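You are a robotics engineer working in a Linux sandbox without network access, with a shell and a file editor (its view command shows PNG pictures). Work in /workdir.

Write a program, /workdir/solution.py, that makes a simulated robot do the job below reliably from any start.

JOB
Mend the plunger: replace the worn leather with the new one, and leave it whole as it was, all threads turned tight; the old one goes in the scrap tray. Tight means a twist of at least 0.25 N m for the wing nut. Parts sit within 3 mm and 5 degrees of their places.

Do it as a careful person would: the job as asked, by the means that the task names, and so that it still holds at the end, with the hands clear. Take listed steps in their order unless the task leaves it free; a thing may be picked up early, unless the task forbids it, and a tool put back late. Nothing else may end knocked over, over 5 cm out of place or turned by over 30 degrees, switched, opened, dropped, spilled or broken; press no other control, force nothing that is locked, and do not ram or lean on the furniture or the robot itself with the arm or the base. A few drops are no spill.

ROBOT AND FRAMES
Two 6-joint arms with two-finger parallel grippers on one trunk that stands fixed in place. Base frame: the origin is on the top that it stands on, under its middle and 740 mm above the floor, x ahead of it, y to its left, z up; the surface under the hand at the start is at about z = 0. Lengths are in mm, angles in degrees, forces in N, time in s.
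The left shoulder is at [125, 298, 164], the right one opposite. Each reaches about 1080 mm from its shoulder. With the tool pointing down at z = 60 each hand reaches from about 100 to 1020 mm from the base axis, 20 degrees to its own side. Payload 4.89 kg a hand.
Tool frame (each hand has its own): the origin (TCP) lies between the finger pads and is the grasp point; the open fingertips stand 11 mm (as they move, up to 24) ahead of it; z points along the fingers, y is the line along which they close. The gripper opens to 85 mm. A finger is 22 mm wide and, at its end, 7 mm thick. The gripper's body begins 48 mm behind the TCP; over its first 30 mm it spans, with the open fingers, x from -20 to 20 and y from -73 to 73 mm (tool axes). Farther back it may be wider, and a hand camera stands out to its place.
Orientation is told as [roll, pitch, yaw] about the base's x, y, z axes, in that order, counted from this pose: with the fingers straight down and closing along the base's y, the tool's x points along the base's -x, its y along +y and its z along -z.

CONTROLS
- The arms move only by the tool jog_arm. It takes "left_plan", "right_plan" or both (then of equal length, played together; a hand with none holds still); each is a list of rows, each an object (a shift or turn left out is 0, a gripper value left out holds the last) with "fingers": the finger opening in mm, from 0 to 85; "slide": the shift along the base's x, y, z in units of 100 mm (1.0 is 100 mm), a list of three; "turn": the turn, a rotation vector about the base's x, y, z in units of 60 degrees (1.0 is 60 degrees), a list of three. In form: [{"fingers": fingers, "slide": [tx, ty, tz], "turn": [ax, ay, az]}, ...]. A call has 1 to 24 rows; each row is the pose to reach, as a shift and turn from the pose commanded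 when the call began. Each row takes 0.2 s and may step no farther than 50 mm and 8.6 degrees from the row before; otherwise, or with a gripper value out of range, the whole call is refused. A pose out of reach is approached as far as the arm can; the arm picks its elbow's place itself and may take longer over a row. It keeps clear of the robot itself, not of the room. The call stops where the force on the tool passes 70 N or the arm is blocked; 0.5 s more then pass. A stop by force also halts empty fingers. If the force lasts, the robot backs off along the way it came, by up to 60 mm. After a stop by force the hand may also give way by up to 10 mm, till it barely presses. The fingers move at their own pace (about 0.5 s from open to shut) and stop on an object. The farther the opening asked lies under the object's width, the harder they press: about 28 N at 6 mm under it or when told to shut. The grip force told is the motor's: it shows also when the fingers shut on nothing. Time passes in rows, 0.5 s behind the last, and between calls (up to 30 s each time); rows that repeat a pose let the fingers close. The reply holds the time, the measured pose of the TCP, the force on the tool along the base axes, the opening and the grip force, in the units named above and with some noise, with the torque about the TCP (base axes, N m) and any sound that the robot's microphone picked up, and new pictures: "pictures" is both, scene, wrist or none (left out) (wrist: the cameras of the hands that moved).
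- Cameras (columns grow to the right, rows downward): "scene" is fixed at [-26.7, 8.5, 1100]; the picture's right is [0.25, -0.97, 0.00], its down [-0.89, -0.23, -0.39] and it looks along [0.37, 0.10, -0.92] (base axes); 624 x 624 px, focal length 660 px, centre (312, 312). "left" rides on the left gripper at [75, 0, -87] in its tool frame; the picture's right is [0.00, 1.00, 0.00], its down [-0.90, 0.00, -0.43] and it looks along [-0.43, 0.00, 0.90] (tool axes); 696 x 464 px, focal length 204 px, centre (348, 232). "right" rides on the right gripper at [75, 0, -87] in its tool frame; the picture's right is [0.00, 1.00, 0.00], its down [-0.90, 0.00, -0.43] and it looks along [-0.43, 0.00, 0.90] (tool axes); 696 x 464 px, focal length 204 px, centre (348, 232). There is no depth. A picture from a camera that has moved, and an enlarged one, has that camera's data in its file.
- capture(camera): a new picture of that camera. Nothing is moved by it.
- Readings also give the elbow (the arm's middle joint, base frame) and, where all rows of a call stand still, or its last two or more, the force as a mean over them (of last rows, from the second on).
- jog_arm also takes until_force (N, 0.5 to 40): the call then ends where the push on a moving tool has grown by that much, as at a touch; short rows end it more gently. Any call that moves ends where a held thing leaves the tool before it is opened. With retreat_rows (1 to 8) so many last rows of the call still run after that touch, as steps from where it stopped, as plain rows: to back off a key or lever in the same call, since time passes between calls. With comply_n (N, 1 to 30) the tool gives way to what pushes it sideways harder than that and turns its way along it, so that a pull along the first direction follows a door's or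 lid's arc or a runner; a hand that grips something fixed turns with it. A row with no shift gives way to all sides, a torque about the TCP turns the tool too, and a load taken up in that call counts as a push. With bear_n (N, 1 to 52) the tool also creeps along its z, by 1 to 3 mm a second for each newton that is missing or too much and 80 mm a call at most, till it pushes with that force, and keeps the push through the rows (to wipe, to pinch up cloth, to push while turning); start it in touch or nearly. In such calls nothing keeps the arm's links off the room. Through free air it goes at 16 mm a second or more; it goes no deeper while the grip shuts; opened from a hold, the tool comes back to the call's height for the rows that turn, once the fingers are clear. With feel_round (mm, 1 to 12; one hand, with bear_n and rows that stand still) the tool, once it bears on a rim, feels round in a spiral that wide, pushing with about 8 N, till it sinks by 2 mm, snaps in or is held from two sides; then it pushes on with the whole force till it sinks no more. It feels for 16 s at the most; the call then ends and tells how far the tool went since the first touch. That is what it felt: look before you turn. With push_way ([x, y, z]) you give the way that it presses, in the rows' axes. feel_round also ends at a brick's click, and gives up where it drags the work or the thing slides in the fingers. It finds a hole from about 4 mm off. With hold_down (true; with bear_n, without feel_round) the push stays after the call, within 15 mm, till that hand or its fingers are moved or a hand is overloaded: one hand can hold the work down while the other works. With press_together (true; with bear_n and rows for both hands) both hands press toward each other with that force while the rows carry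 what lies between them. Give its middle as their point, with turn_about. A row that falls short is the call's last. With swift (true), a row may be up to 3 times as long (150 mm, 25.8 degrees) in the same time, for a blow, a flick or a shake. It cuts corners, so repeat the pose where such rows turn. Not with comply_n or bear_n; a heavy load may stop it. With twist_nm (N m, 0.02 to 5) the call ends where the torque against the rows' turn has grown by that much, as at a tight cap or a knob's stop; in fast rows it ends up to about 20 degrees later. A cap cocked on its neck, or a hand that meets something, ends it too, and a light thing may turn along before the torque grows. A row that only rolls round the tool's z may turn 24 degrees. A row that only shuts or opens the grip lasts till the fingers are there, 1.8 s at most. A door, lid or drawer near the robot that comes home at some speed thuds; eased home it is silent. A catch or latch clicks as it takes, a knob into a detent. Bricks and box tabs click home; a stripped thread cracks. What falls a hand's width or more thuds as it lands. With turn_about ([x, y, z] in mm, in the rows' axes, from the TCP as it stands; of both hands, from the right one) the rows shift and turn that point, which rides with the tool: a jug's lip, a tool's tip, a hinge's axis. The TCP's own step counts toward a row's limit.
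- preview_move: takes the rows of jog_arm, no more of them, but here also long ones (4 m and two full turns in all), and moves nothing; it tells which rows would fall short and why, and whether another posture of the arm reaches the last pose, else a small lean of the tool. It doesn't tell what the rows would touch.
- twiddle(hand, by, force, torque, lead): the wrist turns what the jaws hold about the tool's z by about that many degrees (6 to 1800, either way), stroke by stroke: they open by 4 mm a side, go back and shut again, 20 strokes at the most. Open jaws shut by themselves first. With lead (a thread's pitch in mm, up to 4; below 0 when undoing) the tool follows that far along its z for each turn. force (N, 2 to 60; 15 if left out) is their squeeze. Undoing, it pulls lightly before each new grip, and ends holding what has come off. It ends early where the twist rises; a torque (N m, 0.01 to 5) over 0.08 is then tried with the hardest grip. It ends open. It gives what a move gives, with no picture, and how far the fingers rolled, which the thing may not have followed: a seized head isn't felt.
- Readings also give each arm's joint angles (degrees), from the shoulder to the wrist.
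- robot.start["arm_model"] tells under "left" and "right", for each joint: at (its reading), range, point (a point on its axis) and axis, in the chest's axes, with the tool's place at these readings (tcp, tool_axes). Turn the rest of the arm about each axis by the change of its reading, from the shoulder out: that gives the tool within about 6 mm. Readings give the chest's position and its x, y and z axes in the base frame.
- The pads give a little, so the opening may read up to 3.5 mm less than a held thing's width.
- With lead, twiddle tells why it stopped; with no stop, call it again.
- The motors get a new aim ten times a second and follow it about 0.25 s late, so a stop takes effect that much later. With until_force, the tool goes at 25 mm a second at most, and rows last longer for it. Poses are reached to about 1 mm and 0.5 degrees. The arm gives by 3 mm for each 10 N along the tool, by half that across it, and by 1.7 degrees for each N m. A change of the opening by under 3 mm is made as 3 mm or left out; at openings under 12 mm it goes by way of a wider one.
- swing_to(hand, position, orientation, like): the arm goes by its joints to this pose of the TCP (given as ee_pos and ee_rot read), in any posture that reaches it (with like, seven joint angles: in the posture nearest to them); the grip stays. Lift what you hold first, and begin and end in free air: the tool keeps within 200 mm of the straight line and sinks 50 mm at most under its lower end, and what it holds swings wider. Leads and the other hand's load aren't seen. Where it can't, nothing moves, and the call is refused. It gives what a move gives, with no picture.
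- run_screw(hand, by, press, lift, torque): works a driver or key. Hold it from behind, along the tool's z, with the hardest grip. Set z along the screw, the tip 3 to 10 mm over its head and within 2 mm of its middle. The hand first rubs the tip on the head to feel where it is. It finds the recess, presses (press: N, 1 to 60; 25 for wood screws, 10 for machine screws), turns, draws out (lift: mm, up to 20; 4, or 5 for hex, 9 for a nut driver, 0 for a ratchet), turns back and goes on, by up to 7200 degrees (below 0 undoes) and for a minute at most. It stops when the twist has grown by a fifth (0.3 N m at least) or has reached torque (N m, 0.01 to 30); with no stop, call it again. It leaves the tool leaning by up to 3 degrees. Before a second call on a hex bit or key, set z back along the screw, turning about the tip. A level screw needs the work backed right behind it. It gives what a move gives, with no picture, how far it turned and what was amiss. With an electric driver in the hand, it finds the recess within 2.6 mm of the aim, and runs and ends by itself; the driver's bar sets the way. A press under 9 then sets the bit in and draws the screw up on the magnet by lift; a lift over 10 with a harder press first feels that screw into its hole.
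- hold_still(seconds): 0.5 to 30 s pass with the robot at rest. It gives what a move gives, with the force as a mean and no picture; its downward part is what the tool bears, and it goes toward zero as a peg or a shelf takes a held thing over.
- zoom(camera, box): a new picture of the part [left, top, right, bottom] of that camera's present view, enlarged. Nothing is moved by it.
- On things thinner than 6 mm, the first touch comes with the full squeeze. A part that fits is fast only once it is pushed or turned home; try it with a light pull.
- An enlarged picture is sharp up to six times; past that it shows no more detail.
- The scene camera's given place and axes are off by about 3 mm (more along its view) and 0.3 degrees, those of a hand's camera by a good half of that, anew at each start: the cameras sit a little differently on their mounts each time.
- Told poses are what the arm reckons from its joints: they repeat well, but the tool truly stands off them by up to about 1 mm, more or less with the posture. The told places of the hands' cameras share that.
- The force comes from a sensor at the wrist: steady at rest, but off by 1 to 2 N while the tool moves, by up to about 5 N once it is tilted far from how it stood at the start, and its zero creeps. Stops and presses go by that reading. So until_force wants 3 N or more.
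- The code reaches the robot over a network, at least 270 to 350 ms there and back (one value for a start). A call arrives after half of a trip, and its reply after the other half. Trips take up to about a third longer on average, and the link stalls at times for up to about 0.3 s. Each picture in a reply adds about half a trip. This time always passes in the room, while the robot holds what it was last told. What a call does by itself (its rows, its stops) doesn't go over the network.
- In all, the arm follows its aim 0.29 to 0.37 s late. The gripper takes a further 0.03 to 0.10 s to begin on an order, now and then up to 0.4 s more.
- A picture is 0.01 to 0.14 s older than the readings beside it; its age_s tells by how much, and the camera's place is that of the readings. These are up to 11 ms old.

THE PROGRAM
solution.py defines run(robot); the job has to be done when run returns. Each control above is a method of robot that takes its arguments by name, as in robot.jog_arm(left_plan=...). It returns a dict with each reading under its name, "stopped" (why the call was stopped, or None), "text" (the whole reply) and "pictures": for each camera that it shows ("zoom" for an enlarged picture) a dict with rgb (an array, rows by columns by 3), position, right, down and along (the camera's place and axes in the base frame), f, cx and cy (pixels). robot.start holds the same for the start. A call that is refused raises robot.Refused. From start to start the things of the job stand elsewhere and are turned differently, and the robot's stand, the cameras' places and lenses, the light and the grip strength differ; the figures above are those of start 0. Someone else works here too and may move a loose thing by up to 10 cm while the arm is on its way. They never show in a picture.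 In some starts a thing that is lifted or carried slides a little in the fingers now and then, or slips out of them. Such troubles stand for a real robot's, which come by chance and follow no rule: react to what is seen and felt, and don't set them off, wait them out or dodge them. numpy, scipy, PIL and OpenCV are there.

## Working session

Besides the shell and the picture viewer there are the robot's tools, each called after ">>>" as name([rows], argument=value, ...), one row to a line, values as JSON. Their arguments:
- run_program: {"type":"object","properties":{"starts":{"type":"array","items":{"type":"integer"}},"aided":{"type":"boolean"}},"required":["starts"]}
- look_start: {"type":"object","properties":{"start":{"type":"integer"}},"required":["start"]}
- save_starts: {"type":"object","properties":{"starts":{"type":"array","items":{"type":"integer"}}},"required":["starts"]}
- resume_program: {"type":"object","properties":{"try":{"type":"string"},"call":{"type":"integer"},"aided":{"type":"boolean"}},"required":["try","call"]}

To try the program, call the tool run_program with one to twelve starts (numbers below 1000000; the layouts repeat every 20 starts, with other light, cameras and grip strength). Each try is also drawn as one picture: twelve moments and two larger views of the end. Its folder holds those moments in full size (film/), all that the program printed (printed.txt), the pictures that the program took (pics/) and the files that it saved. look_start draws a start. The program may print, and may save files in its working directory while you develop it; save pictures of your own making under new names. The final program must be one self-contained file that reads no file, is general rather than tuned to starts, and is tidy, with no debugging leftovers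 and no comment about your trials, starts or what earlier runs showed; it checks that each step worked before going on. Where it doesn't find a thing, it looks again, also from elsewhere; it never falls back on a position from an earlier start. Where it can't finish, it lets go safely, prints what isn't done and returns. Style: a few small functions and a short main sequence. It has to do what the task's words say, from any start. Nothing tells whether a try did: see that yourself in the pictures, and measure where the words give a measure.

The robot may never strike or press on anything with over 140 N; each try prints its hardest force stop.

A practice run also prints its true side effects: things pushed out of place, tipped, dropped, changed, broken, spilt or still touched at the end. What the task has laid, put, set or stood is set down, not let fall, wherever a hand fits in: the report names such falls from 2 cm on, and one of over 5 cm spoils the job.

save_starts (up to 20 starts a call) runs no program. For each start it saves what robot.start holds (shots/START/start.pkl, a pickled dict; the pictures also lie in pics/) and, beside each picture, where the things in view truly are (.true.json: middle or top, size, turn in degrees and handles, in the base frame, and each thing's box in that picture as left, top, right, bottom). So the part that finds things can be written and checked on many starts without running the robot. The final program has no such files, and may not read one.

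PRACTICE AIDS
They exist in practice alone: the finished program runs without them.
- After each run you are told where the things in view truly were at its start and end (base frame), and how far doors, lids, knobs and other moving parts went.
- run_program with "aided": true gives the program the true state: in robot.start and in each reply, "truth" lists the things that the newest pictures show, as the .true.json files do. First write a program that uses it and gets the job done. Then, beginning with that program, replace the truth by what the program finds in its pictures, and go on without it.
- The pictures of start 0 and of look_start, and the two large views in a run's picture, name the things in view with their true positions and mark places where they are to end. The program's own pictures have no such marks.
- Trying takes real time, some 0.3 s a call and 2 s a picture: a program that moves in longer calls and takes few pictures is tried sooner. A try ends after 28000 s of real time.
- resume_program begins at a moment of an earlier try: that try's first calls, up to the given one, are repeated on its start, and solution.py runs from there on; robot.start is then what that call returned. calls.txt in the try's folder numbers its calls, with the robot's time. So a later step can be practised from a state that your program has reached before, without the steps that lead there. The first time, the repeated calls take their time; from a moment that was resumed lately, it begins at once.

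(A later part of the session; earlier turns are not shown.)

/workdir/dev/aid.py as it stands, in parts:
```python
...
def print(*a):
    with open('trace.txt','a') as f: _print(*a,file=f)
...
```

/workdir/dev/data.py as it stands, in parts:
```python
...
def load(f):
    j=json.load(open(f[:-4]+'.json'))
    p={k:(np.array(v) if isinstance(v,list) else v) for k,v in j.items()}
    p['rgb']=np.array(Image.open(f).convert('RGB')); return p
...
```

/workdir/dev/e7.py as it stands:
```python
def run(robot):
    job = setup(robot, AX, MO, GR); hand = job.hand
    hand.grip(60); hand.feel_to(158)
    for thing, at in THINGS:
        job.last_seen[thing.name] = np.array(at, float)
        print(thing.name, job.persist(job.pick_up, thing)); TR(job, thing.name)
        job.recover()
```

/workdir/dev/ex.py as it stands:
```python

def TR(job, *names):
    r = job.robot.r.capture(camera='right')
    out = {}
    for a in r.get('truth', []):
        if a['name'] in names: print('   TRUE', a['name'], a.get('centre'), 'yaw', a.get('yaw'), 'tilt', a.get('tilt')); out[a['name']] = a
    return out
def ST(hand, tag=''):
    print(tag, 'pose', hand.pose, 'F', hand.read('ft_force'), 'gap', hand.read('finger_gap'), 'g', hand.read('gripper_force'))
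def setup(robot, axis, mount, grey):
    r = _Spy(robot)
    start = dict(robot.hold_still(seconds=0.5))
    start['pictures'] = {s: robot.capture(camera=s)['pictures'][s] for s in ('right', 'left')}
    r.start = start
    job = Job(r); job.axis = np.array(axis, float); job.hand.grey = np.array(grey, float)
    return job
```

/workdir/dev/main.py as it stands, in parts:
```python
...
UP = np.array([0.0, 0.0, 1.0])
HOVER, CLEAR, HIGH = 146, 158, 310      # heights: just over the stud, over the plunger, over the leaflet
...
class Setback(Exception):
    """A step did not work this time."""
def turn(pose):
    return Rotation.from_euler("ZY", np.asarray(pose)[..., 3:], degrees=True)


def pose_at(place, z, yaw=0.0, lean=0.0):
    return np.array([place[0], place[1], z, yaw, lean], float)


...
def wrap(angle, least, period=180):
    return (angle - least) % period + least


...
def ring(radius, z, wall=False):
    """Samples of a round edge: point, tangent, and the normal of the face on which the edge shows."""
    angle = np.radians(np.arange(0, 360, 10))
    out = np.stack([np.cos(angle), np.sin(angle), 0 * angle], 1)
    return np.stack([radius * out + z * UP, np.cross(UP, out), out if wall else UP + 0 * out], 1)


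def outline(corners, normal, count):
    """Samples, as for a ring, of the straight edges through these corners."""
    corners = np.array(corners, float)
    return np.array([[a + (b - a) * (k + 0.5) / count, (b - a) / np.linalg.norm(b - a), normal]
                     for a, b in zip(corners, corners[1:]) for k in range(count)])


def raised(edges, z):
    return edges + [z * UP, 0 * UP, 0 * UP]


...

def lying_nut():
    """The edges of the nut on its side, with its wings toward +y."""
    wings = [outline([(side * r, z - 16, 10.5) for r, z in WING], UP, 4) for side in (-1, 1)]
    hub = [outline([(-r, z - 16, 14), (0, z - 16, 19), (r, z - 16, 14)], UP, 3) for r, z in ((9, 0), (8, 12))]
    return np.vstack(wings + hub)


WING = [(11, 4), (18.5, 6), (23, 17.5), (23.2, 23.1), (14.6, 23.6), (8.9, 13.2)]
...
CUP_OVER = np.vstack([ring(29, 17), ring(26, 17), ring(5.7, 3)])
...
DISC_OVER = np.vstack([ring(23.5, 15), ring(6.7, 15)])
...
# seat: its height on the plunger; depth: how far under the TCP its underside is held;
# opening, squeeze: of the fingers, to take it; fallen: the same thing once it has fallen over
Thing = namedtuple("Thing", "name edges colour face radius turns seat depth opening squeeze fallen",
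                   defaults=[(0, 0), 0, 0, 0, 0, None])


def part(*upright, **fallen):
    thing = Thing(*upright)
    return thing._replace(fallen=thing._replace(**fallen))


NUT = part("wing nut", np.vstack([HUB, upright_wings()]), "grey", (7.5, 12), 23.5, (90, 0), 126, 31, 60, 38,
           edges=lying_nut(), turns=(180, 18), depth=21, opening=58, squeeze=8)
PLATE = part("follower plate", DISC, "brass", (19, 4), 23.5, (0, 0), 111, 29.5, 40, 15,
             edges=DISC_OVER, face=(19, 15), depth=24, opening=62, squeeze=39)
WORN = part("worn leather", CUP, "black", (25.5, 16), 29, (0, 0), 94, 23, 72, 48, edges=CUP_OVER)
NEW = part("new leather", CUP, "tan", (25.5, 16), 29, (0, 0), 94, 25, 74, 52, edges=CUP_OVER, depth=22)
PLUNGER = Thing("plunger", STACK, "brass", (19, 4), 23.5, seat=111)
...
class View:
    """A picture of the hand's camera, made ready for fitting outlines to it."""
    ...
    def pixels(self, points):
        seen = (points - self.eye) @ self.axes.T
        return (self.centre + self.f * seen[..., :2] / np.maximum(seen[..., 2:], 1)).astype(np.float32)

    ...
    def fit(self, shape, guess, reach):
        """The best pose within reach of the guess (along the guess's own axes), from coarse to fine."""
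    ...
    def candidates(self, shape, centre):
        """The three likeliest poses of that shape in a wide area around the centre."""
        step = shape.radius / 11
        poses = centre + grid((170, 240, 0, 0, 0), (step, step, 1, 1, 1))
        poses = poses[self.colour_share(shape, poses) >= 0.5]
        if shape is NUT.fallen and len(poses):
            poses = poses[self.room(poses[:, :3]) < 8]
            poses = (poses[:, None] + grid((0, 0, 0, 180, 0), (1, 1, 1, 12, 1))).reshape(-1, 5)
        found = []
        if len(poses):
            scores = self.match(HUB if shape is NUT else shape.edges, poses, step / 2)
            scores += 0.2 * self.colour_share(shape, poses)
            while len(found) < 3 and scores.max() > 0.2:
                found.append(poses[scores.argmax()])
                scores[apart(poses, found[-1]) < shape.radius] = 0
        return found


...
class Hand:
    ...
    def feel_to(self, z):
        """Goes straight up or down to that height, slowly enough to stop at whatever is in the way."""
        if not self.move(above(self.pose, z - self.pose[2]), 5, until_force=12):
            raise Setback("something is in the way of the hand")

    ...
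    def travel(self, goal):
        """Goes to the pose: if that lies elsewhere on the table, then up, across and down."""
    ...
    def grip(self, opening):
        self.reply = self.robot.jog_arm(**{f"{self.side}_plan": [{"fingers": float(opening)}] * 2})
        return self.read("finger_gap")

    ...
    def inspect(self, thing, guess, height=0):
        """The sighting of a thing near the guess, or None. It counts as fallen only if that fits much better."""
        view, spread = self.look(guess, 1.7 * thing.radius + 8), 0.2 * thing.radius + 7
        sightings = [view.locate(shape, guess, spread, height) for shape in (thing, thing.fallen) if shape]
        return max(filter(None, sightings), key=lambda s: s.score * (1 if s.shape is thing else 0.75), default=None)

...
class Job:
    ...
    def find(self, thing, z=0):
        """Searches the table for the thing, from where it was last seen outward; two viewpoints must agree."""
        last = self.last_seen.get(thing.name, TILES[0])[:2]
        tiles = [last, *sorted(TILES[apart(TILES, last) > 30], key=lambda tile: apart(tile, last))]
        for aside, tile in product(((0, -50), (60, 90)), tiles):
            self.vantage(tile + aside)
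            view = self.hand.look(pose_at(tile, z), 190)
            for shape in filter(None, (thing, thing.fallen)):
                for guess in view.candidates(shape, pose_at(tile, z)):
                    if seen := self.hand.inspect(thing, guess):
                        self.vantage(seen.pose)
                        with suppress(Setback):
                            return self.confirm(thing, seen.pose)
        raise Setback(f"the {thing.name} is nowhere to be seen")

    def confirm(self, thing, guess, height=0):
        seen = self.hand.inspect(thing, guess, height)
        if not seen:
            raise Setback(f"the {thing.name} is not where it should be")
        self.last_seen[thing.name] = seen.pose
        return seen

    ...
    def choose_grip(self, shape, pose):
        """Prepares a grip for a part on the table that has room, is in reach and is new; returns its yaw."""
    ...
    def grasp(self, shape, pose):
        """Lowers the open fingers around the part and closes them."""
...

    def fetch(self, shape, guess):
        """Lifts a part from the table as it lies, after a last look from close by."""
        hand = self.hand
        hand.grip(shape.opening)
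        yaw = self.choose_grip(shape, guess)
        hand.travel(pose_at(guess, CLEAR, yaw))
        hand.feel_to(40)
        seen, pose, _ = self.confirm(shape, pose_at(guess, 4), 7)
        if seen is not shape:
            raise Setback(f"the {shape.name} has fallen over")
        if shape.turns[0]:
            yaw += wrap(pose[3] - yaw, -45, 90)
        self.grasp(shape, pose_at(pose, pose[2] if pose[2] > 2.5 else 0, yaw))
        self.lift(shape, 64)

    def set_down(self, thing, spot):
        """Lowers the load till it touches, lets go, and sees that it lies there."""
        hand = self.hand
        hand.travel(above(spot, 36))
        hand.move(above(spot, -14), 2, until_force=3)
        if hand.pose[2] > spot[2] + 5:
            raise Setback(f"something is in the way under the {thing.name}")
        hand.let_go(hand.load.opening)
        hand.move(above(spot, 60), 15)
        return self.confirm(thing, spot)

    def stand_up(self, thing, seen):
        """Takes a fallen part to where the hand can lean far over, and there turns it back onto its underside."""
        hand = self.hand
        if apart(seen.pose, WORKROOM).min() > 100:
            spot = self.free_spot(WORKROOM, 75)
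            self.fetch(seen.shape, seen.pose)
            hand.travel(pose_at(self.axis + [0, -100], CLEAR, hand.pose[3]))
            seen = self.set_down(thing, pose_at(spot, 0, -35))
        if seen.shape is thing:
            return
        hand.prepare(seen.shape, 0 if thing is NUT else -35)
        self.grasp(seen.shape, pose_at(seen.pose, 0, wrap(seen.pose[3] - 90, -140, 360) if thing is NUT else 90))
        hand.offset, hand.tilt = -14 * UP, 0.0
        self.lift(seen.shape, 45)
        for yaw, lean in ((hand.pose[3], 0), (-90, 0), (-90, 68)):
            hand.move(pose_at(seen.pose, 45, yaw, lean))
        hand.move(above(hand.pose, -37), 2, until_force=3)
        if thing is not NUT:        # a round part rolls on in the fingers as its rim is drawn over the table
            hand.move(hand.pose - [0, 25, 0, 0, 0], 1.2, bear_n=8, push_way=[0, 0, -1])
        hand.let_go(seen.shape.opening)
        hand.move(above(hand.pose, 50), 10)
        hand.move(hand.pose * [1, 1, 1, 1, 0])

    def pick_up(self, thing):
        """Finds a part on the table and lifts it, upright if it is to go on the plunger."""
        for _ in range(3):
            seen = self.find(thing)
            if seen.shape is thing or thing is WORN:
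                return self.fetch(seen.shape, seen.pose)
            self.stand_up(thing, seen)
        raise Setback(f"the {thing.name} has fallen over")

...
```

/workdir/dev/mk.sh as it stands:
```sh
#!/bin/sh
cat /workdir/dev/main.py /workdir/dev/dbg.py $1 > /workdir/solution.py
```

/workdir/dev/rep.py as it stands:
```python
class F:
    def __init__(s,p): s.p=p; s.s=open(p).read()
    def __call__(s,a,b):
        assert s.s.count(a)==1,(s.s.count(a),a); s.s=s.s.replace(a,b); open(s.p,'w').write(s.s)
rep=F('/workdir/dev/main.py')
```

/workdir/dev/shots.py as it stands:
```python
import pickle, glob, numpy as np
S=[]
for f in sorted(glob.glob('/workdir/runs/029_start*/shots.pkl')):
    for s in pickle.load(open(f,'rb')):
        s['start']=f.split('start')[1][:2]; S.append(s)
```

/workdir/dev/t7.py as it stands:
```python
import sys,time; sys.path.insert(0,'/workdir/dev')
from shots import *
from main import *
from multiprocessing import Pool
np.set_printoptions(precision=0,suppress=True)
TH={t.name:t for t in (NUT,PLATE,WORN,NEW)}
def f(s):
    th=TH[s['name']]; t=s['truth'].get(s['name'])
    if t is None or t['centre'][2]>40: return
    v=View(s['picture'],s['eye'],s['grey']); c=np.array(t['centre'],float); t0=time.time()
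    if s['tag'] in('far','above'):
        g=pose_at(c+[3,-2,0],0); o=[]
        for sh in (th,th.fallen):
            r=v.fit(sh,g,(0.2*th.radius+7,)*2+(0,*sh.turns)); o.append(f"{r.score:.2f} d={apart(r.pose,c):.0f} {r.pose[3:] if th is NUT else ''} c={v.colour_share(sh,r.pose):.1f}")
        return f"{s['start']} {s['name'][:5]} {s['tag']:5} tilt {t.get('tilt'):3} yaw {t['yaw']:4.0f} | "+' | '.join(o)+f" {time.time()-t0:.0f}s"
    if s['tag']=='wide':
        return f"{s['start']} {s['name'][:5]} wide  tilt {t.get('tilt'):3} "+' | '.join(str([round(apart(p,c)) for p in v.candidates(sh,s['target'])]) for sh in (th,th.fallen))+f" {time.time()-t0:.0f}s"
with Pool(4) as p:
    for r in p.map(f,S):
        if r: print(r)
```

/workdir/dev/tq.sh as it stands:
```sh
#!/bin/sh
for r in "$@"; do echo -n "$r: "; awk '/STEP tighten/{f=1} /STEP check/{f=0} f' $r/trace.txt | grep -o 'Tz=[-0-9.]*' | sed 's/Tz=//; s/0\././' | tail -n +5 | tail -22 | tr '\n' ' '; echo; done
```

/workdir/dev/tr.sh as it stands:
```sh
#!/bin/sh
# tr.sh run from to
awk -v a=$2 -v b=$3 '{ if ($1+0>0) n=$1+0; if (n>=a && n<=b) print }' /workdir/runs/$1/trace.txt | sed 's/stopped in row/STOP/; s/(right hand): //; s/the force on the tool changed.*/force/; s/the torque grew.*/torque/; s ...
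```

```bash
cd /workdir; sh dev/tr.sh 033_start45 28 68 150 | grep -v "preview" | cut -c1-150 | sed 's/ Tz=[-0-9.]*//' | tail -32; echo ...; sh dev/tr.sh 033_start45 80 165 170 | grep -v preview | grep -E "SEE|SETB|STOP|until" | sed 's/ Tz=[-0-9.]*//' | cut -c1-165 | head -60
```

```text
38 t=526.5 n=18  p=[351.7,-522.1,182.6] r=[-0.1,-34.9,89.9] F=[0.1,-0.9,0.5] gap=62.1 g=0.0
39 t=529.1 n=8  p=[351.5,-522.0,56.9] r=[-0.1,-35.0,89.8] F=[0.3,-1.1,0.5] gap=61.5 g=0.0
40 t=532.0 n=9 {'until_force': 10} p=[351.6,-522.1,24.9] r=[0.0,-35.0,89.8] F=[0.2,-0.7,0.6] gap=61.5 g=0.0
41 t=533.6 n=2 {'f': 39.0} p=[351.6,-522.2,25.0] r=[0.0,-35.0,89.8] F=[0.4,-1.1,0.2] gap=45.3 g=32.6
42 t=536.2 n=8 {'until_force': 12} p=[351.7,-522.0,56.5] r=[0.0,-35.0,89.8] F=[0.3,-0.8,-1.0] gap=45.3 g=33.0
43 t=538.4 n=6  p=[352.0,-514.2,59.4] r=[-0.2,-0.3,89.9] F=[0.0,-0.3,-1.4] gap=45.3 g=32.5
44 t=539.8 n=2  p=[350.6,-514.5,58.7] r=[0.1,0.1,89.9] F=[0.5,0.1,-1.3] gap=45.3 g=32.5
45 t=545.6 n=24  p=[350.5,-514.6,58.9] r=[-0.1,0.1,-90.1] F=[0.1,-0.2,-1.1] gap=45.3 g=32.9
46 t=548.6 n=10  p=[350.8,-527.8,49.6] r=[-0.1,68.3,-90.1] F=[0.1,-0.4,-0.8] gap=45.3 g=33.1
47 t=552.4 n=20 {'until_force': 3} p=[351.1,-527.5,25.3] r=[-0.2,68.3,-90.1] F=[-0.4,-0.1,1.3] gap=45.3 g=32.6 STOP 15 force
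48 t=557.8 n=22 {'bear_n': 8,'push_way': [0,0,-1]} p=[350.8,-552.0,24.9] r=[-0.1,68.7,-90.1] F=[2.2,2.7,8.7] gap=45.3 g=33.5
49 t=559.9 n=2 {'f': 62.0} p=[350.7,-552.2,24.8] r=[-0.1,68.7,-90.1] F=[0.1,0.2,0.5] gap=62.4 g=0.0
50 t=562.1 n=6  p=[350.8,-552.1,73.2] r=[0.4,68.0,-89.7] F=[0.1,-0.4,-0.1] gap=62.4 g=0.1
51 t=563.5 n=2  p=[350.9,-552.2,75.1] r=[-0.1,68.7,-90.1] F=[-0.1,-0.1,0.3] gap=62.4 g=0.0
52 t=566.5 n=10  p=[351.1,-524.2,94.0] r=[0.0,0.0,-90.2] F=[0.2,-0.3,0.1] gap=62.4 g=0.0
53 t=569.7 n=11  p=[350.7,-524.0,340.4] r=[0.0,0.0,-90.2] F=[0.3,-0.4,-0.6] gap=62.4 g=0.2
54 t=573.3 n=13  p=[425.7,-199.9,340.3] r=[0.0,0.1,-0.3] F=[0.4,-0.5,0.2] gap=62.4 g=0.1
56 pic9 SEE follower plate [ 350.1 -556.9    0.     0.     0. ] s=1.02 c=0.83 true [351.0, -557.0, 8.0] -45.0 tilt 0
56 pic9 SEE follower plate (fallen) [ 350.1 -557.     0.     0.     0. ] s=0.55 c=0.50 true [351.0, -557.0, 8.0] -45.0 tilt 0
57 t=576.1 n=2  p=[425.8,-200.2,340.4] r=[0.0,0.1,-0.4] F=[0.0,-0.4,-0.2] gap=62.4 g=0.1
58 pic10 SEE follower plate [ 350.3 -557.2    0.     0.     0. ] s=1.02 c=0.83 true [351.0, -557.0, 8.0] -45.0 tilt 0
58 pic10 SEE follower plate (fallen) [ 350.3 -557.3    0.     0.     0. ] s=0.54 c=0.50 true [351.0, -557.0, 8.0] -45.0 tilt 0
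59 t=578.5 n=2 {'f': 40.0} p=[424.9,-199.9,340.5] r=[0.0,0.1,-0.4] F=[0.5,-0.3,-0.1] gap=40.5 g=0.0
62 t=583.1 n=13  p=[350.2,-558.0,339.9] r=[0.2,0.3,-90.2] F=[0.4,-0.1,-0.5] gap=40.5 g=0.0
63 t=585.9 n=9  p=[349.5,-557.6,187.9] r=[0.2,0.3,-90.1] F=[0.3,-0.3,-0.1] gap=40.5 g=0.0
64 t=587.3 n=2  p=[350.9,-557.2,187.7] r=[-0.1,-0.2,-90.1] F=[0.2,-0.4,0.2] gap=40.5 g=0.1
65 t=590.9 n=13 {'until_force': 12} p=[350.9,-557.3,123.4] r=[-0.1,-0.1,-90.1] F=[0.1,-0.1,-0.4] gap=40.5 g=0.1
66 t=594.3 n=12 {'until_force': 12} p=[350.7,-557.2,69.5] r=[-0.1,-0.1,-90.1] F=[0.0,-0.2,-0.1] gap=40.5 g=0.2
67 pic12 SEE follower plate [ 356.7 -546.5   -2.1    0.     0. ] s=0.04 c=0.00 true [402.0, -546.0, 8.0] -45.0 tilt 0
67 pic12 SEE follower plate (fallen) [ 349.3 -567.9    6.2    0.     0. ] s=0.05 c=0.00 true [402.0, -546.0, 8.0] -45.0 tilt 0
SETBACK the follower plate is not where it should be
68 t=596.7 n=2 {'f': 54.5} p=[350.7,-557.2,69.6] r=[0.0,-0.1,-90.1] F=[0.5,0.0,0.1] gap=54.3 g=0.0
...
82 t=625.7 n=13 {'until_force': 12} p=[402.3,-546.0,123.4] r=[-0.1,-0.3,89.8] F=[0.4,-0.2,0.3] gap=40.5 g=0.1
83 t=629.1 n=12 {'until_force': 12} p=[402.3,-545.8,68.8] r=[-0.1,-0.3,89.8] F=[0.2,-0.3,0.4] gap=40.5 g=0.0
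84 pic17 SEE follower plate [ 401.7 -548.     1.1    0.     0. ] s=1.00 c=1.00 true [402.0, -546.0, 8.0] -45.0 tilt 0
84 pic17 SEE follower plate (fallen) [ 401.7 -547.1   -0.5    0.     0. ] s=0.56 c=0.58 true [402.0, -546.0, 8.0] -45.0 tilt 0
87 t=635.5 n=9 {'until_force': 10} p=[402.1,-547.9,29.2] r=[-0.1,-0.3,89.8] F=[0.2,-0.1,0.1] gap=40.5 g=0.1
89 t=641.0 n=14 {'until_force': 12} p=[402.3,-548.1,92.6] r=[-0.1,-0.3,89.8] F=[0.1,0.2,-1.5] gap=24.0 g=37.5
90 t=644.4 n=11  p=[402.3,-547.8,338.8] r=[-0.2,-0.3,89.8] F=[-0.2,0.1,-0.6] gap=14.4 g=0.1 heard: thud STOP 11 the held thing left the tool; 
SETBACK a part slipped out of the fingers
92 t=647.4 n=2 {'until_force': 12} p=[402.3,-547.9,338.7] r=[-0.1,-0.3,89.8] F=[0.3,0.2,-0.2] gap=28.5 g=0.1
95 pic19 SEE wing nut [277.7 -94.5   0.   31.    0. ] s=0.27 c=1.00 true [279.0, -103.0, 10.0] -168.0 tilt 93
95 pic19 SEE wing nut (fallen) [ 276.  -106.4    0.  -168.2  -12.7] s=0.62 c=0.83 true [279.0, -103.0, 10.0] -168.0 tilt 93
97 pic20 SEE wing nut [ 263.9 -103.1    0.     0.4   -0. ] s=0.43 c=0.58 true [279.0, -103.0, 10.0] -168.0 tilt 93
97 pic20 SEE wing nut (fallen) [ 275.3 -106.8    0.  -167.4  -15.7] s=0.72 c=0.83 true [279.0, -103.0, 10.0] -168.0 tilt 93
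108 t=670.9 n=13 {'until_force': 12} p=[283.2,-105.2,115.8] r=[0.0,35.1,12.6] F=[-0.3,0.9,-0.1] gap=58.5 g=0.1
109 t=674.2 n=12 {'until_force': 12} p=[283.5,-105.1,62.3] r=[0.0,35.1,12.6] F=[0.3,0.6,0.4] gap=58.5 g=0.0
110 pic24 SEE wing nut (fallen) [ 277.1 -107.1    4.7 -167.6  -11.4] s=0.60 c=0.83 true [279.0, -103.0, 10.0] -168.0 tilt 93
113 t=680.9 n=9 {'until_force': 10} p=[285.3,-105.4,26.6] r=[0.0,35.1,12.6] F=[0.2,0.6,0.5] gap=58.5 g=0.1
115 t=686.3 n=13 {'until_force': 12} p=[284.8,-105.5,85.9] r=[0.3,35.2,12.6] F=[-0.1,0.9,-0.5] gap=12.0 g=25.2
122 t=702.7 n=13 {'until_force': 3} p=[351.3,-645.1,32.6] r=[0.0,34.8,-35.2] F=[-0.3,-0.2,0.6] gap=12.0 g=24.8
123 t=704.2 n=13 {'until_force': 3} p=[351.4,-645.0,31.0] r=[0.0,34.8,-35.2] F=[0.7,-0.1,1.0] gap=12.0 g=25.4 STOP 3 force
SETBACK something is in the way under the wing nut
130 t=723.3 n=13 {'until_force': 3} p=[147.7,20.3,32.0] r=[0.0,35.3,0.0] F=[0.0,0.7,0.2] gap=12.0 g=25.5
131 t=724.7 n=13 {'until_force': 3} p=[147.7,20.5,30.9] r=[0.0,35.2,0.0] F=[0.3,0.7,1.0] gap=12.0 g=25.0 STOP 3 force
SETBACK something is in the way under the wing nut
132 t=726.0 n=6 {'until_force': 3} p=[147.8,20.5,30.8] r=[0.1,35.3,0.0] F=[0.1,0.8,1.2] gap=12.0 g=25.4 STOP 2 force
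134 t=731.9 n=16 {'until_force': 12} p=[147.8,20.1,109.2] r=[0.1,35.2,0.0] F=[-0.1,0.6,-0.2] gap=25.5 g=0.1
135 t=736.1 n=16 {'until_force': 12} p=[147.7,20.1,182.5] r=[0.1,35.2,0.0] F=[-0.3,0.4,-0.6] gap=25.5 g=0.1
139 pic27 SEE wing nut [152.6   2.5   0.  -66.6   0. ] s=0.21 c=0.92 true [135.0, 10.0, 8.0] -176.0 tilt 120
139 pic27 SEE wing nut (fallen) [ 132.7    6.9    0.  -162.6   -2.7] s=0.40 c=0.83 true [135.0, 10.0, 8.0] -176.0 tilt 120
140 pic28 SEE wing nut [200.2 -43.8   0.   34.7   0. ] s=0.23 c=0.33 true [135.0, 10.0, 8.0] -176.0 tilt 120
140 pic28 SEE wing nut (fallen) [201.5 -41.8   0.  158.5  17.1] s=0.26 c=0.17 true [135.0, 10.0, 8.0] -176.0 tilt 120
141 pic29 SEE wing nut [169.5 -73.9   0.  -71.6   0. ] s=0.30 c=0.42 true [135.0, 10.0, 8.0] -176.0 tilt 120
141 pic29 SEE wing nut (fallen) [ 179.6  -64.7    0.  -141.3  -16.6] s=0.33 c=0.17 true [135.0, 10.0, 8.0] -176.0 tilt 120
142 pic30 SEE wing nut [450.7 -19.2   0.  -49.4   0. ] s=0.12 c=1.00 true [135.0, 10.0, 8.0] -176.0 tilt 120
142 pic30 SEE wing nut (fallen) [452.4 -25.9   0.  -92.3  -8. ] s=0.33 c=1.00 true [135.0, 10.0, 8.0] -176.0 tilt 120
143 pic31 SEE wing nut [ 151.  -111.6    0.    65.5    0. ] s=0.24 c=0.33 true [135.0, 10.0, 8.0] -176.0 tilt 120
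143 pic31 SEE wing nut (fallen) [ 154.  -122.2    0.   -61.2   21.3] s=0.32 c=0.58 true [135.0, 10.0, 8.0] -176.0 tilt 120
144 pic32 SEE wing nut [ 421.1 -254.2    0.    15.4    0. ] s=0.14 c=0.50 true [135.0, 10.0, 8.0] -176.0 tilt 120
144 pic32 SEE wing nut (fallen) [ 410.5 -266.2    0.   -94.6  -16. ] s=0.33 c=1.00 true [135.0, 10.0, 8.0] -176.0 tilt 120
147 pic34 SEE wing nut [ 191.3 -121.4    0.    77.8    0. ] s=0.31 c=0.42 true [135.0, 10.0, 8.0] -176.0 tilt 120
147 pic34 SEE wing nut (fallen) [ 204.9 -125.6    0.   -11.2   13.9] s=0.30 c=0.08 true [135.0, 10.0, 8.0] -176.0 tilt 120
148 pic35 SEE wing nut [147.3  10.4   0.  -58.2   0. ] s=0.22 c=0.67 true [135.0, 10.0, 8.0] -176.0 tilt 120
148 pic35 SEE wing nut (fallen) [ 134.4    6.5    0.  -175.     9.5] s=0.43 c=0.83 true [135.0, 10.0, 8.0] -176.0 tilt 120
150 pic36 SEE wing nut [136.6  -2.1   0.  -86.1   0. ] s=0.21 c=1.00 true [135.0, 10.0, 8.0] -176.0 tilt 120
150 pic36 SEE wing nut (fallen) [ 137.    10.1    0.  -187.8   14.8] s=0.44 c=1.00 true [135.0, 10.0, 8.0] -176.0 tilt 120
162 t=777.2 n=13 {'until_force': 12} p=[137.8,10.1,115.5] r=[-0.2,-0.2,-7.8] F=[0.2,-1.0,0.0] gap=58.5 g=0.1
163 t=780.6 n=12 {'until_force': 12} p=[137.8,9.8,61.8] r=[-0.1,-0.2,-7.8] F=[-0.1,-0.2,-0.2] gap=58.5 g=0.1
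164 pic40 SEE wing nut (fallen) [ 124.6   12.5   -6.3 -187.6  -43.3] s=0.35 c=0.92 true [135.0, 10.0, 8.0] -176.0 tilt 120
SETBACK the wing nut is not where it should be
```

```bash
cd /workdir; python3 - <<'E'
import sys; sys.path.insert(0,'dev')
from rep import *
rep('''def lying_nut():
    """The edges of the nut on its side, with its wings toward +y."""
    wings = [outline([(side * r, z - 16, 10.5) for r, z in WING], UP, 4) for side in (-1, 1)]
    hub = [outline([(-r, z - 16, 14), (0, z - 16, 19), (r, z - 16, 14)], UP, 3) for r, z in ((9, 0), (8, 12))]
    return np.vstack(wings + hub)
''','''def lying_nut(tilt):
    """The edges of the nut, tipped so far that its wings point toward +y."""
    wings = [outline([(side * r, -1.85, z) for r, z in WING], (0, -1, 0), 4) for side in (-1, 1)]
    edges = raised(np.vstack([*wings, ring(10.5, 0, True)[::2], ring(9, 12, True)[::2]]), -16)
    edges = edges @ Rotation.from_euler("x", tilt, degrees=True).as_matrix()
    return raised(edges, -edges[:, 0, 2].min())
''')
rep('''fallen: the same thing once it has fallen over
Thing = namedtuple("Thing", "name edges colour face radius turns seat depth opening squeeze fallen",
                   defaults=[(0, 0), 0, 0, 0, 0, None])


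def part(*upright, **fallen):
    thing = Thing(*upright)
    return thing._replace(fallen=thing._replace(**fallen))
''','''fallen: the shapes that it has once it has fallen over
Thing = namedtuple("Thing", "name edges colour face radius turns seat depth opening squeeze fallen",
                   defaults=[(0, 0), 0, 0, 0, 0, ()])


def part(*upright, fallen, **changes):
    thing = Thing(*upright)
    return thing._replace(fallen=[thing._replace(edges=edges, **changes) for edges in fallen])
''')
rep("edges=lying_nut(), turns","fallen=[lying_nut(95), lying_nut(120)], turns")
rep("edges=DISC_OVER","fallen=[DISC_OVER]")
rep("48, edges=CUP_OVER","48, fallen=[CUP_OVER]")
rep("52, edges=CUP_OVER","52, fallen=[CUP_OVER]")
rep("if shape is NUT.fallen and len(poses):","if shape.turns[1] and len(poses):")
rep("for shape in (thing, thing.fallen) if shape]","for shape in (thing, *thing.fallen)]")
rep("for shape in filter(None, (thing, thing.fallen)):","for shape in (thing, *thing.fallen):")
rep('''    def fetch(self, shape, guess):
        """Lifts a part from the table as it lies, after a last look from close by."""
        hand = self.hand
        hand.grip(shape.opening)
        yaw = self.choose_grip(shape, guess)
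        hand.travel(pose_at(guess, CLEAR, yaw))
        hand.feel_to(40)
        seen, pose, _ = self.confirm(shape, pose_at(guess, 4), 7)
        if seen is not shape:
            raise Setback(f"the {shape.name} has fallen over")
        if shape.turns[0]:
            yaw += wrap(pose[3] - yaw, -45, 90)
        self.grasp(shape, pose_at(pose, pose[2] if pose[2] > 2.5 else 0, yaw))
''','''    def fetch(self, thing, seen):
        """Lifts a part from the table as it lies, after a last look from close by."""
        hand = self.hand
        hand.grip(seen.shape.opening)
        yaw = self.choose_grip(seen.shape, seen.pose)
        hand.travel(pose_at(seen.pose, CLEAR, yaw))
        hand.feel_to(40)
        shape, pose, _ = self.confirm(thing, pose_at(seen.pose, 4), 7)
        if (shape is thing) != (seen.shape is thing):
            raise Setback(f"the {thing.name} does not lie as it seemed to")
        if thing is NUT:
            yaw += wrap(pose[3] - yaw, -45, 90)
        self.grasp(shape, pose_at(pose, pose[2] if pose[2] > 2.5 else 0, yaw))
''')
rep("            self.fetch(seen.shape, seen.pose)\n            hand.travel","            self.fetch(thing, seen)\n            hand.travel")
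rep("return self.fetch(seen.shape, seen.pose)","return self.fetch(thing, seen)")
rep("if hand.pose[2] > spot[2] + 5:","if hand.pose[2] > spot[2] + 11:")
rep("(-90, 68)","(-90, 72)")
E
sed -i 's/(th,th.fallen)/(th,*th.fallen)/g; s/if t is None or t\[.centre.\]\[2\]>40/if t is None or th is not NUT or t["centre"][2]>40/' dev/t7.py; OMP_NUM_THREADS=1 python3 dev/t7.py | sed 's/c=[0-9.]*//g'
cat > dev/t8.py <<'E'
import sys,json,glob; sys.path.insert(0,'/workdir/dev')
from main import *
from PIL import Image
np.set_printoptions(precision=1,suppress=True)
run=sys.argv[1]; log=json.load(open(f'runs/{run}/log.json')); pics=sorted(glob.glob(f'runs/{run}/pics/*_zoom.png'))[-len(log):]
ims=[]
for n in map(int,sys.argv[2:]):
    d=json.load(open(pics[n-1][:-3]+'json')); d['rgb']=np.array(Image.open(pics[n-1]).convert('RGB'))
    v=View(d,np.array(d['position']),np.array([158,163,164.])); t=log[n-1]['truth']['wing nut']
    o=[]; im=d['rgb'].copy()
    for sh,col in zip((NUT,*NUT.fallen),((255,0,0),(0,200,0),(0,0,255))):
        r=v.fit(sh,pose_at(t['centre'],4),(11,11,7,*sh.turns)); o.append(f"{r.score:.2f} {r.pose}")
        if sh is not NUT:
            P=turn(r.pose).apply(sh.edges[:,0])+r.pose[:3]
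            for q in v.pixels(P): cv2.circle(im,tuple(int(a) for a in q),2,col,-1)
    print(n,t['centre'],t['yaw'],t['tilt'],*o,sep=' | '); ims.append(im[60:404,170:520])
cv2.imwrite('pics/m.png',np.hstack(ims)[...,::-1])
E
python3 dev/t8.py 033_start45 24 27 36 40
```

```text
41 wing  wide  tilt  97 [172, 7, 24] | [4, 202, 120] | [1, 208, 211] 10s
41 wing  far   tilt  97 yaw   58 | 0.23 d=7 [96.  0.]  | 0.74 d=4 [-122.   11.]  | 0.50 d=5 [-122.   22.]  3s
41 wing  above tilt  97 yaw   58 | 0.25 d=5 [14.  0.]  | 0.75 d=4 [-122.   15.]  | 0.47 d=5 [-123.    3.]  3s
44 wing  wide  tilt 120 [149, 12, 20] | [7, 194, 211] | [3, 172, 220] 10s
44 wing  far   tilt 120 yaw    3 | 0.23 d=14 [-95.   0.]  | 0.35 d=5 [17.  2.]  | 0.54 d=1 [4. 1.]  3s
44 wing  above tilt 120 yaw    3 | 0.26 d=16 [-91.   0.]  | 0.46 d=3 [  3. -10.]  | 0.74 d=1 [2. 2.]  3s
45 wing  wide  tilt  93 [75, 5, 77] | [5, 126, 120] | [3, 62, 135] 6s
45 wing  far   tilt  93 yaw -168 | 0.20 d=6 [42.  0.]  | 0.62 d=4 [-167.  -18.]  | 0.29 d=0 [-163.  -17.]  3s
45 wing  above tilt  93 yaw -168 | 0.25 d=6 [46.  0.]  | 0.62 d=4 [192. -19.]  | 0.33 d=1 [-164.   -8.]  3s
47 wing  wide  tilt  97 [6, 91, 120] | [5, 142, 135] | [2, 134, 130] 8s
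47 wing  far   tilt  97 yaw  117 | 0.20 d=15 [40.  0.]  | 0.77 d=5 [117. -16.]  | 0.47 d=4 [114.   5.]  3s
47 wing  above tilt  97 yaw  117 | 0.22 d=15 [28.  0.]  | 0.80 d=5 [117. -16.]  | 0.44 d=0 [107.   5.]  2s
48 wing  wide  tilt  14 [71, 2, 134] | [118, 106, 15] | [9, 140, 113] 6s
48 wing  far   tilt  14 yaw   42 | 0.43 d=1 [-46.   0.]  | 0.32 d=12 [-179.   -8.]  | 0.33 d=17 [35. 10.]  1s
48 wing  above tilt  14 yaw   42 | 0.67 d=1 [-45.   0.]  | 0.34 d=10 [-1. -5.]  | 0.31 d=10 [  1. -17.]  2s
49 wing  wide  tilt  97 [173, 15, 236] | [186, 4, 30] | [141, 201, 10] 7s
49 wing  far   tilt  97 yaw   39 | 0.27 d=13 [17.  0.]  | 0.73 d=5 [39. 13.]  | 0.33 d=3 [-151.    5.]  2s
49 wing  above tilt  97 yaw   39 | 0.26 d=5 [7. 0.]  | 0.74 d=5 [39. 14.]  | 0.36 d=3 [35. 19.]  1s
51 wing  wide  tilt   0 [1, 85, 34] | [125, 259, 143] | [119, 14, 129] 9s
51 wing  far   tilt   0 yaw   10 | 0.68 d=1 [-80.   0.]  | 0.25 d=8 [ 25. -10.]  | 0.26 d=8 [21.  5.]  1s
51 wing  above tilt   0 yaw   10 | 0.81 d=1 [-80.   0.]  | 0.32 d=10 [ 10. -25.]  | 0.30 d=16 [50. 18.]  1s
24 | [279.0, -103.0, 10.0] | -168.0 | 93 | 0.30 [ 265.3 -101.8    0.4    2.7    0. ] | 0.66 [ 274.9 -106.7    5.4 -167.1  -20. ] | 0.30 [276.2 -89.2   1.  -76.2 -23.3]
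27 | [135.0, 10.0, 8.0] | -176.0 | 120 | 0.21 [145.8  11.2  -1.1 -47.    0. ] | 0.40 [ 130.6    4.4   -4.  -170.5   -6.7] | 0.75 [134.8   4.    6.4 182.4   3.8]
36 | [135.0, 10.0, 8.0] | -176.0 | 120 | 0.20 [147.1  10.8  -6.2  67.2   0. ] | 0.36 [ 137.9   10.5    2.  -189.5   15.2] | 0.73 [132.6   6.7  -4.7 184.3  -0.5]
40 | [135.0, 10.0, 8.0] | -176.0 | 120 | 0.22 [148.4   6.8  -2.6  43.3   0. ] | 0.33 [121.   13.6  -3.1 171.4 -34.8] | 0.68 [131.    6.7   3.3 184.3  -1.4]
```

View /workdir/pics/m.png

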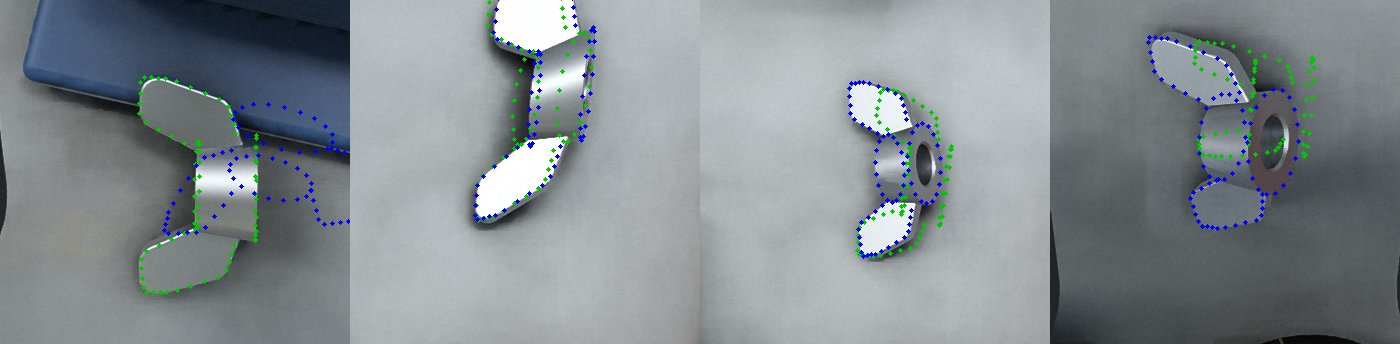

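```bash
cd /workdir; python3 - <<'E'
import sys; sys.path.insert(0,'dev')
from rep import *
rep("pose[2] if pose[2] > 2.5 else 0","pose[2] if shape is thing and pose[2] > 2.5 else 0")
E
cat > dev/s.py <<'E'
AX, MO, GR = (204.9, -99.7), None, (158, 163, 164)
THINGS = [(NUT, (260, -100))]
E
sed -i 's/^        job.recover()/        hand.load and job.persist(job.set_down, thing, pose_at(job.axis + (0, -140), 0))/' dev/e7.py
sh dev/mk.sh "dev/ex.py dev/s.py dev/e7.py"
```

```text
(no output)
```

>>> resume_program(try="runs/029_start45", call=226, aided=true)

```text
start 45: the program crashed; ended at 643 s after 88 calls; force stops 0; side effects: wp nut is still touched; wp cup old was dropped, not set down; picture: runs/034_start45/film.png
truly, at the start (base frame, mm): new leather middle [135.0, -258.0, 9.0], turned -35.0 degrees; follower plate middle [205.0, -100.0, 119.0], turned -90.0 degrees; wing nut middle [205.0, -100.0, 138.0], turned -90.0 degrees; worn leather middle [205.0, -100.0, 103.0], turned -90.0 degrees; scrap top [185.0, 140.0, 4.0], turned -90.0 degrees; grease tin middle [640.0, -580.0, 25.0], turned -90.0 degrees; leaflet middle [504.0, -230.0, 133.0], turned -100.0 degrees; scrap tray middle [185.0, 140.0, 14.0], turned -90.0 degrees
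truly, at the end (base frame, mm): new leather middle [206.0, -100.0, 103.0], turned -100.0 degrees; follower plate middle [314.0, -69.0, 8.0], turned -38.0 degrees; wing nut middle [374.0, -524.0, 76.0], turned -6.0 degrees; worn leather middle [226.0, 19.0, 9.0], turned -92.0 degrees; scrap top [185.0, 140.0, 4.0], turned -90.0 degrees; grease tin middle [640.0, -580.0, 25.0], turned -90.0 degrees; leaflet middle [504.0, -230.0, 133.0], turned -100.0 degrees
setback 62 the wing nut is not where it should be
wing nut None
   TRUE wing nut [374.0, -524.0, 76.0] yaw -6.0 tilt 0
Traceback (most recent call last):
  File "solution.py", line 821, in run
    hand.load and job.persist(job.set_down, thing, pose_at(job.axis + (0, -140), 0))
                  ~~~~~~~~~~~^^^^^^^^^^^^^^^^^^^^^^^^^^^^^^^^^^^^^^^^^^^^^^^^^^^^^^^
  File "solution.py", line 792, in _persist
    _w('STEP', step.__name__, *[t.name for t in things], 'axis', s.axis, 'mount', s.hand.mount, 'grey', s.hand.grey)
                                ^^^^^^
AttributeError: 'numpy.ndarray' object has no attribute 'name'
```

```bash
cd /workdir; sh dev/mk.sh dev/inj.py; python3 -c "import solution"
```

```text
(no output)
```

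>>> run_program(starts=[52,53,54,55,56,57,58,59], aided=true)

```text
start 52: the program ran to its end; ended at 857 s after 437 calls; force stops 0; side effects: none; picture: runs/035_start52/film.png
truly, at the start (base frame, mm): new leather middle [313.0, -206.0, 9.0], turned -174.0 degrees; follower plate middle [305.0, 0.0, 119.0], turned -90.0 degrees; wing nut middle [305.0, 0.0, 138.0], turned -90.0 degrees; worn leather middle [305.0, 0.0, 103.0], turned -90.0 degrees; scrap top [285.0, 240.0, 4.0], turned -90.0 degrees; leaflet middle [537.0, -111.0, 133.0], turned -78.0 degrees
truly, at the end (base frame, mm): new leather middle [305.0, 0.0, 103.0], turned -173.0 degrees; follower plate middle [305.0, 0.0, 119.0], turned -90.0 degrees; wing nut middle [305.0, 0.0, 139.0], turned 64.0 degrees; worn leather middle [313.0, 243.0, 25.0], turned -85.0 degrees; scrap top [285.0, 240.0, 4.0], turned -90.0 degrees; scrap tray middle [285.0, 240.0, 14.0], turned -90.0 degrees
setback 102 INJECTED wing  at [ 20. 120.  36.]
setback 166 INJECTED worn  at [  9. 240. 114.]
setback 187 the worn leather is not where it should be
setback 194 the worn leather is not where it should be
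The plunger is mended.

start 53: the program ran to its end; ended at 836 s after 401 calls; force stops 0; side effects: wp cup old was dropped, not set down; picture: runs/035_start53/film.png
truly, at the start (base frame, mm): new leather middle [144.0, -223.0, 9.0], turned 84.0 degrees; follower plate middle [155.0, 0.0, 119.0], turned -90.0 degrees; wing nut middle [155.0, 0.0, 138.0], turned -90.0 degrees; worn leather middle [155.0, 0.0, 103.0], turned -90.0 degrees; scrap top [135.0, 240.0, 4.0], turned -90.0 degrees; leaflet middle [419.0, 124.0, 133.0], turned -71.0 degrees; grease tin middle [590.0, -480.0, 25.0], turned -90.0 degrees
truly, at the end (base frame, mm): new leather middle [156.0, 0.0, 103.0], turned 81.0 degrees; follower plate middle [155.0, 0.0, 119.0], turned -87.0 degrees; wing nut middle [155.0, 0.0, 139.0], turned 79.0 degrees; worn leather middle [155.0, 250.0, 13.0], turned -85.0 degrees; scrap top [135.0, 240.0, 4.0], turned -90.0 degrees; leaflet middle [419.0, 124.0, 133.0], turned -71.0 degrees; scrap tray middle [135.0, 240.0, 14.0], turned -90.0 degrees
setback 124 a part slipped out of the fingers
setback 153 INJECTED worn  at [ 10. 240. 158.]
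setback 246 a part slipped out of the fingers
setback 273 INJECTED follo at [ -0.  -0. 158.]
The plunger is mended.

start 54: the program ran to its end; ended at 856 s after 413 calls; force stops 0; side effects: wp cup old was dropped, not set down; picture: runs/035_start54/film.png
truly, at the start (base frame, mm): new leather middle [222.0, -186.0, 9.0], turned -121.0 degrees; follower plate middle [305.0, -100.0, 119.0], turned -90.0 degrees; wing nut middle [305.0, -100.0, 138.0], turned -90.0 degrees; worn leather middle [305.0, -100.0, 103.0], turned -90.0 degrees; scrap top [285.0, 140.0, 4.0], turned -90.0 degrees; leaflet middle [563.0, -186.0, 133.0], turned -73.0 degrees; scrap tray middle [285.0, 140.0, 14.0], turned -90.0 degrees; grease tin middle [740.0, -580.0, 25.0], turned -90.0 degrees
truly, at the end (base frame, mm): new leather middle [305.0, -100.0, 103.0], turned -121.0 degrees; follower plate middle [305.0, -100.0, 119.0], turned -96.0 degrees; wing nut middle [305.0, -100.0, 139.0], turned 45.0 degrees; worn leather middle [310.0, 140.0, 25.0], turned -92.0 degrees; scrap top [285.0, 140.0, 4.0], turned -90.0 degrees; scrap tray middle [285.0, 140.0, 14.0], turned -90.0 degrees
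setback 155 INJECTED worn  at [ 11. 240. 105.]
setback 173 the worn leather is not where it should be
setback 210 something is in the way of the fingers at the new leather
The plunger is mended.

start 55: the program ran to its end; ended at 872 s after 432 calls; force stops 0; side effects: wp cup old was dropped, not set down; picture: runs/035_start55/film.png
truly, at the start (base frame, mm): new leather middle [282.0, -234.0, 9.0], turned -107.0 degrees; follower plate middle [255.0, -100.0, 119.0], turned -90.0 degrees; wing nut middle [255.0, -100.0, 138.0], turned -90.0 degrees; worn leather middle [255.0, -100.0, 103.0], turned -90.0 degrees; scrap top [235.0, 140.0, 4.0], turned -90.0 degrees; leaflet middle [539.0, -44.0, 133.0], turned -83.0 degrees
truly, at the end (base frame, mm): new leather middle [255.0, -100.0, 103.0], turned -106.0 degrees; follower plate middle [255.0, -99.0, 119.0], turned 143.0 degrees; wing nut middle [255.0, -100.0, 139.0], turned 66.0 degrees; worn leather middle [230.0, 143.0, 13.0], turned -92.0 degrees; scrap top [224.0, 138.0, 4.0], turned -95.0 degrees; scrap tray middle [224.0, 138.0, 14.0], turned -95.0 degrees; leaflet middle [539.0, -44.0, 133.0], turned -83.0 degrees
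setback 134 INJECTED follo at [-39. 120. 106.]
setback 173 INJECTED worn  at [-19. 242. 139.]
setback 260 INJECTED follo at [ -1.  -0. 158.]
The plunger is mended.

start 56: the program ran to its end; ended at 913 s after 466 calls; force stops 0; side effects: wp cup old was dropped, not set down; picture: runs/035_start56/film.png
truly, at the start (base frame, mm): new leather middle [148.0, -38.0, 9.0], turned -30.0 degrees; follower plate middle [255.0, 0.0, 119.0], turned -90.0 degrees; wing nut middle [255.0, 0.0, 138.0], turned -90.0 degrees; worn leather middle [255.0, 0.0, 103.0], turned -90.0 degrees; scrap top [235.0, 240.0, 4.0], turned -90.0 degrees; leaflet middle [558.0, 6.0, 133.0], turned -76.0 degrees
truly, at the end (base frame, mm): new leather middle [255.0, 0.0, 103.0], turned -34.0 degrees; follower plate middle [255.0, 0.0, 119.0], turned -91.0 degrees; wing nut middle [255.0, 0.0, 139.0], turned 68.0 degrees; worn leather middle [259.0, 241.0, 24.0], turned -87.0 degrees; scrap top [235.0, 240.0, 4.0], turned -90.0 degrees; scrap tray middle [235.0, 240.0, 14.0], turned -90.0 degrees; leaflet middle [558.0, 6.0, 133.0], turned -76.0 degrees
setback 161 INJECTED worn  at [ 10. 239. 159.]
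setback 178 the worn leather is not where it should be
setback 281 INJECTED follo at [-44. 120. 111.]
setback 410 the wing nut did not run down the thread
The plunger is mended.

start 57: the program ran to its end; ended at 851 s after 427 calls; force stops 0; side effects: wp cup old was dropped, not set down; picture: runs/035_start57/film.png
truly, at the start (base frame, mm): new leather middle [103.0, -200.0, 9.0], turned 142.0 degrees; follower plate middle [205.0, 0.0, 119.0], turned -90.0 degrees; wing nut middle [205.0, 0.0, 138.0], turned -90.0 degrees; worn leather middle [205.0, 0.0, 103.0], turned -90.0 degrees; scrap top [185.0, 240.0, 4.0], turned -90.0 degrees; leaflet middle [416.0, 72.0, 133.0], turned -75.0 degrees; grease tin middle [640.0, -480.0, 25.0], turned -90.0 degrees
truly, at the end (base frame, mm): new leather middle [205.0, 0.0, 103.0], turned 146.0 degrees; follower plate middle [205.0, 0.0, 119.0], turned -90.0 degrees; wing nut middle [205.0, 0.0, 139.0], turned 61.0 degrees; worn leather middle [205.0, 234.0, 13.0], turned -110.0 degrees; scrap top [185.0, 240.0, 4.0], turned -90.0 degrees; scrap tray middle [185.0, 240.0, 14.0], turned -90.0 degrees; leaflet middle [416.0, 72.0, 133.0], turned -75.0 degrees
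setback 151 INJECTED worn  at [ 11. 240. 105.]
setback 210 INJECTED new l at [ -68. -134.  159.]
The plunger is mended.

start 58: the program ran to its end; ended at 888 s after 437 calls; force stops 1, the hardest at 120 N; side effects: wp cup old was dropped, not set down; picture: runs/035_start58/film.png
truly, at the start (base frame, mm): new leather middle [251.0, -188.0, 9.0], turned 124.0 degrees; follower plate middle [255.0, -50.0, 119.0], turned -90.0 degrees; wing nut middle [255.0, -50.0, 138.0], turned -90.0 degrees; worn leather middle [255.0, -50.0, 103.0], turned -90.0 degrees; scrap top [235.0, 190.0, 4.0], turned -90.0 degrees; leaflet middle [444.0, 81.0, 133.0], turned -88.0 degrees; grease tin middle [690.0, -530.0, 25.0], turned -90.0 degrees
truly, at the end (base frame, mm): new leather middle [255.0, -50.0, 103.0], turned 124.0 degrees; follower plate middle [255.0, -50.0, 119.0], turned -97.0 degrees; wing nut middle [255.0, -50.0, 139.0], turned 65.0 degrees; worn leather middle [216.0, 200.0, 13.0], turned 165.0 degrees; scrap top [235.0, 190.0, 4.0], turned -90.0 degrees; leaflet middle [444.0, 81.0, 133.0], turned -88.0 degrees; scrap tray middle [235.0, 190.0, 14.0], turned -90.0 degrees
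setback 155 something is in the way of the hand
setback 156 a part slipped out of the fingers
setback 176 INJECTED worn  at [  8. 200. 158.]
setback 262 INJECTED follo at [-34.  91. 159.]
The plunger is mended.

start 59: the program ran to its end; ended at 1362 s after 688 calls; force stops 0; side effects: wp cup old was dropped, not set down; picture: runs/035_start59/film.png
truly, at the start (base frame, mm): new leather middle [315.0, -100.0, 9.0], turned -170.0 degrees; follower plate middle [205.0, -100.0, 119.0], turned -90.0 degrees; wing nut middle [205.0, -100.0, 138.0], turned -90.0 degrees; worn leather middle [205.0, -100.0, 103.0], turned -90.0 degrees; scrap top [185.0, 140.0, 4.0], turned -90.0 degrees; leaflet middle [505.0, -87.0, 133.0], turned -81.0 degrees; grease tin middle [640.0, -580.0, 25.0], turned -90.0 degrees
truly, at the end (base frame, mm): new leather middle [206.0, -99.0, 103.0], turned -171.0 degrees; follower plate middle [204.0, -100.0, 119.0], turned -91.0 degrees; wing nut middle [205.0, -100.0, 139.0], turned -125.0 degrees; worn leather middle [176.0, 112.0, 13.0], turned 34.0 degrees; scrap top [184.0, 145.0, 4.0], turned -90.0 degrees; scrap tray middle [184.0, 145.0, 14.0], turned -90.0 degrees; leaflet middle [505.0, -87.0, 133.0], turned -81.0 degrees
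setback 101 INJECTED wing  at [ 20. 120. 157.]
setback 120 the wing nut is not where it should be
setback 145 INJECTED follo at [ 31. 120. 141.]
setback 180 INJECTED worn  at [ 10. 241. 105.]
setback 223 the new leather is not where it should be
setback 307 the wing nut is not where it should be
setback 320 the wing nut is not where it should be
setback 338 something is in the way of the fingers at the wing nut
setback 378 the wing nut is not where it should be
setback 401 the wing nut is not where it should be
setback 440 the wing nut is not where it should be
setback 455 the wing nut is not where it should be
setback 469 the wing nut is not where it should be
setback 506 a part slipped out of the fingers
The plunger is mended.
```

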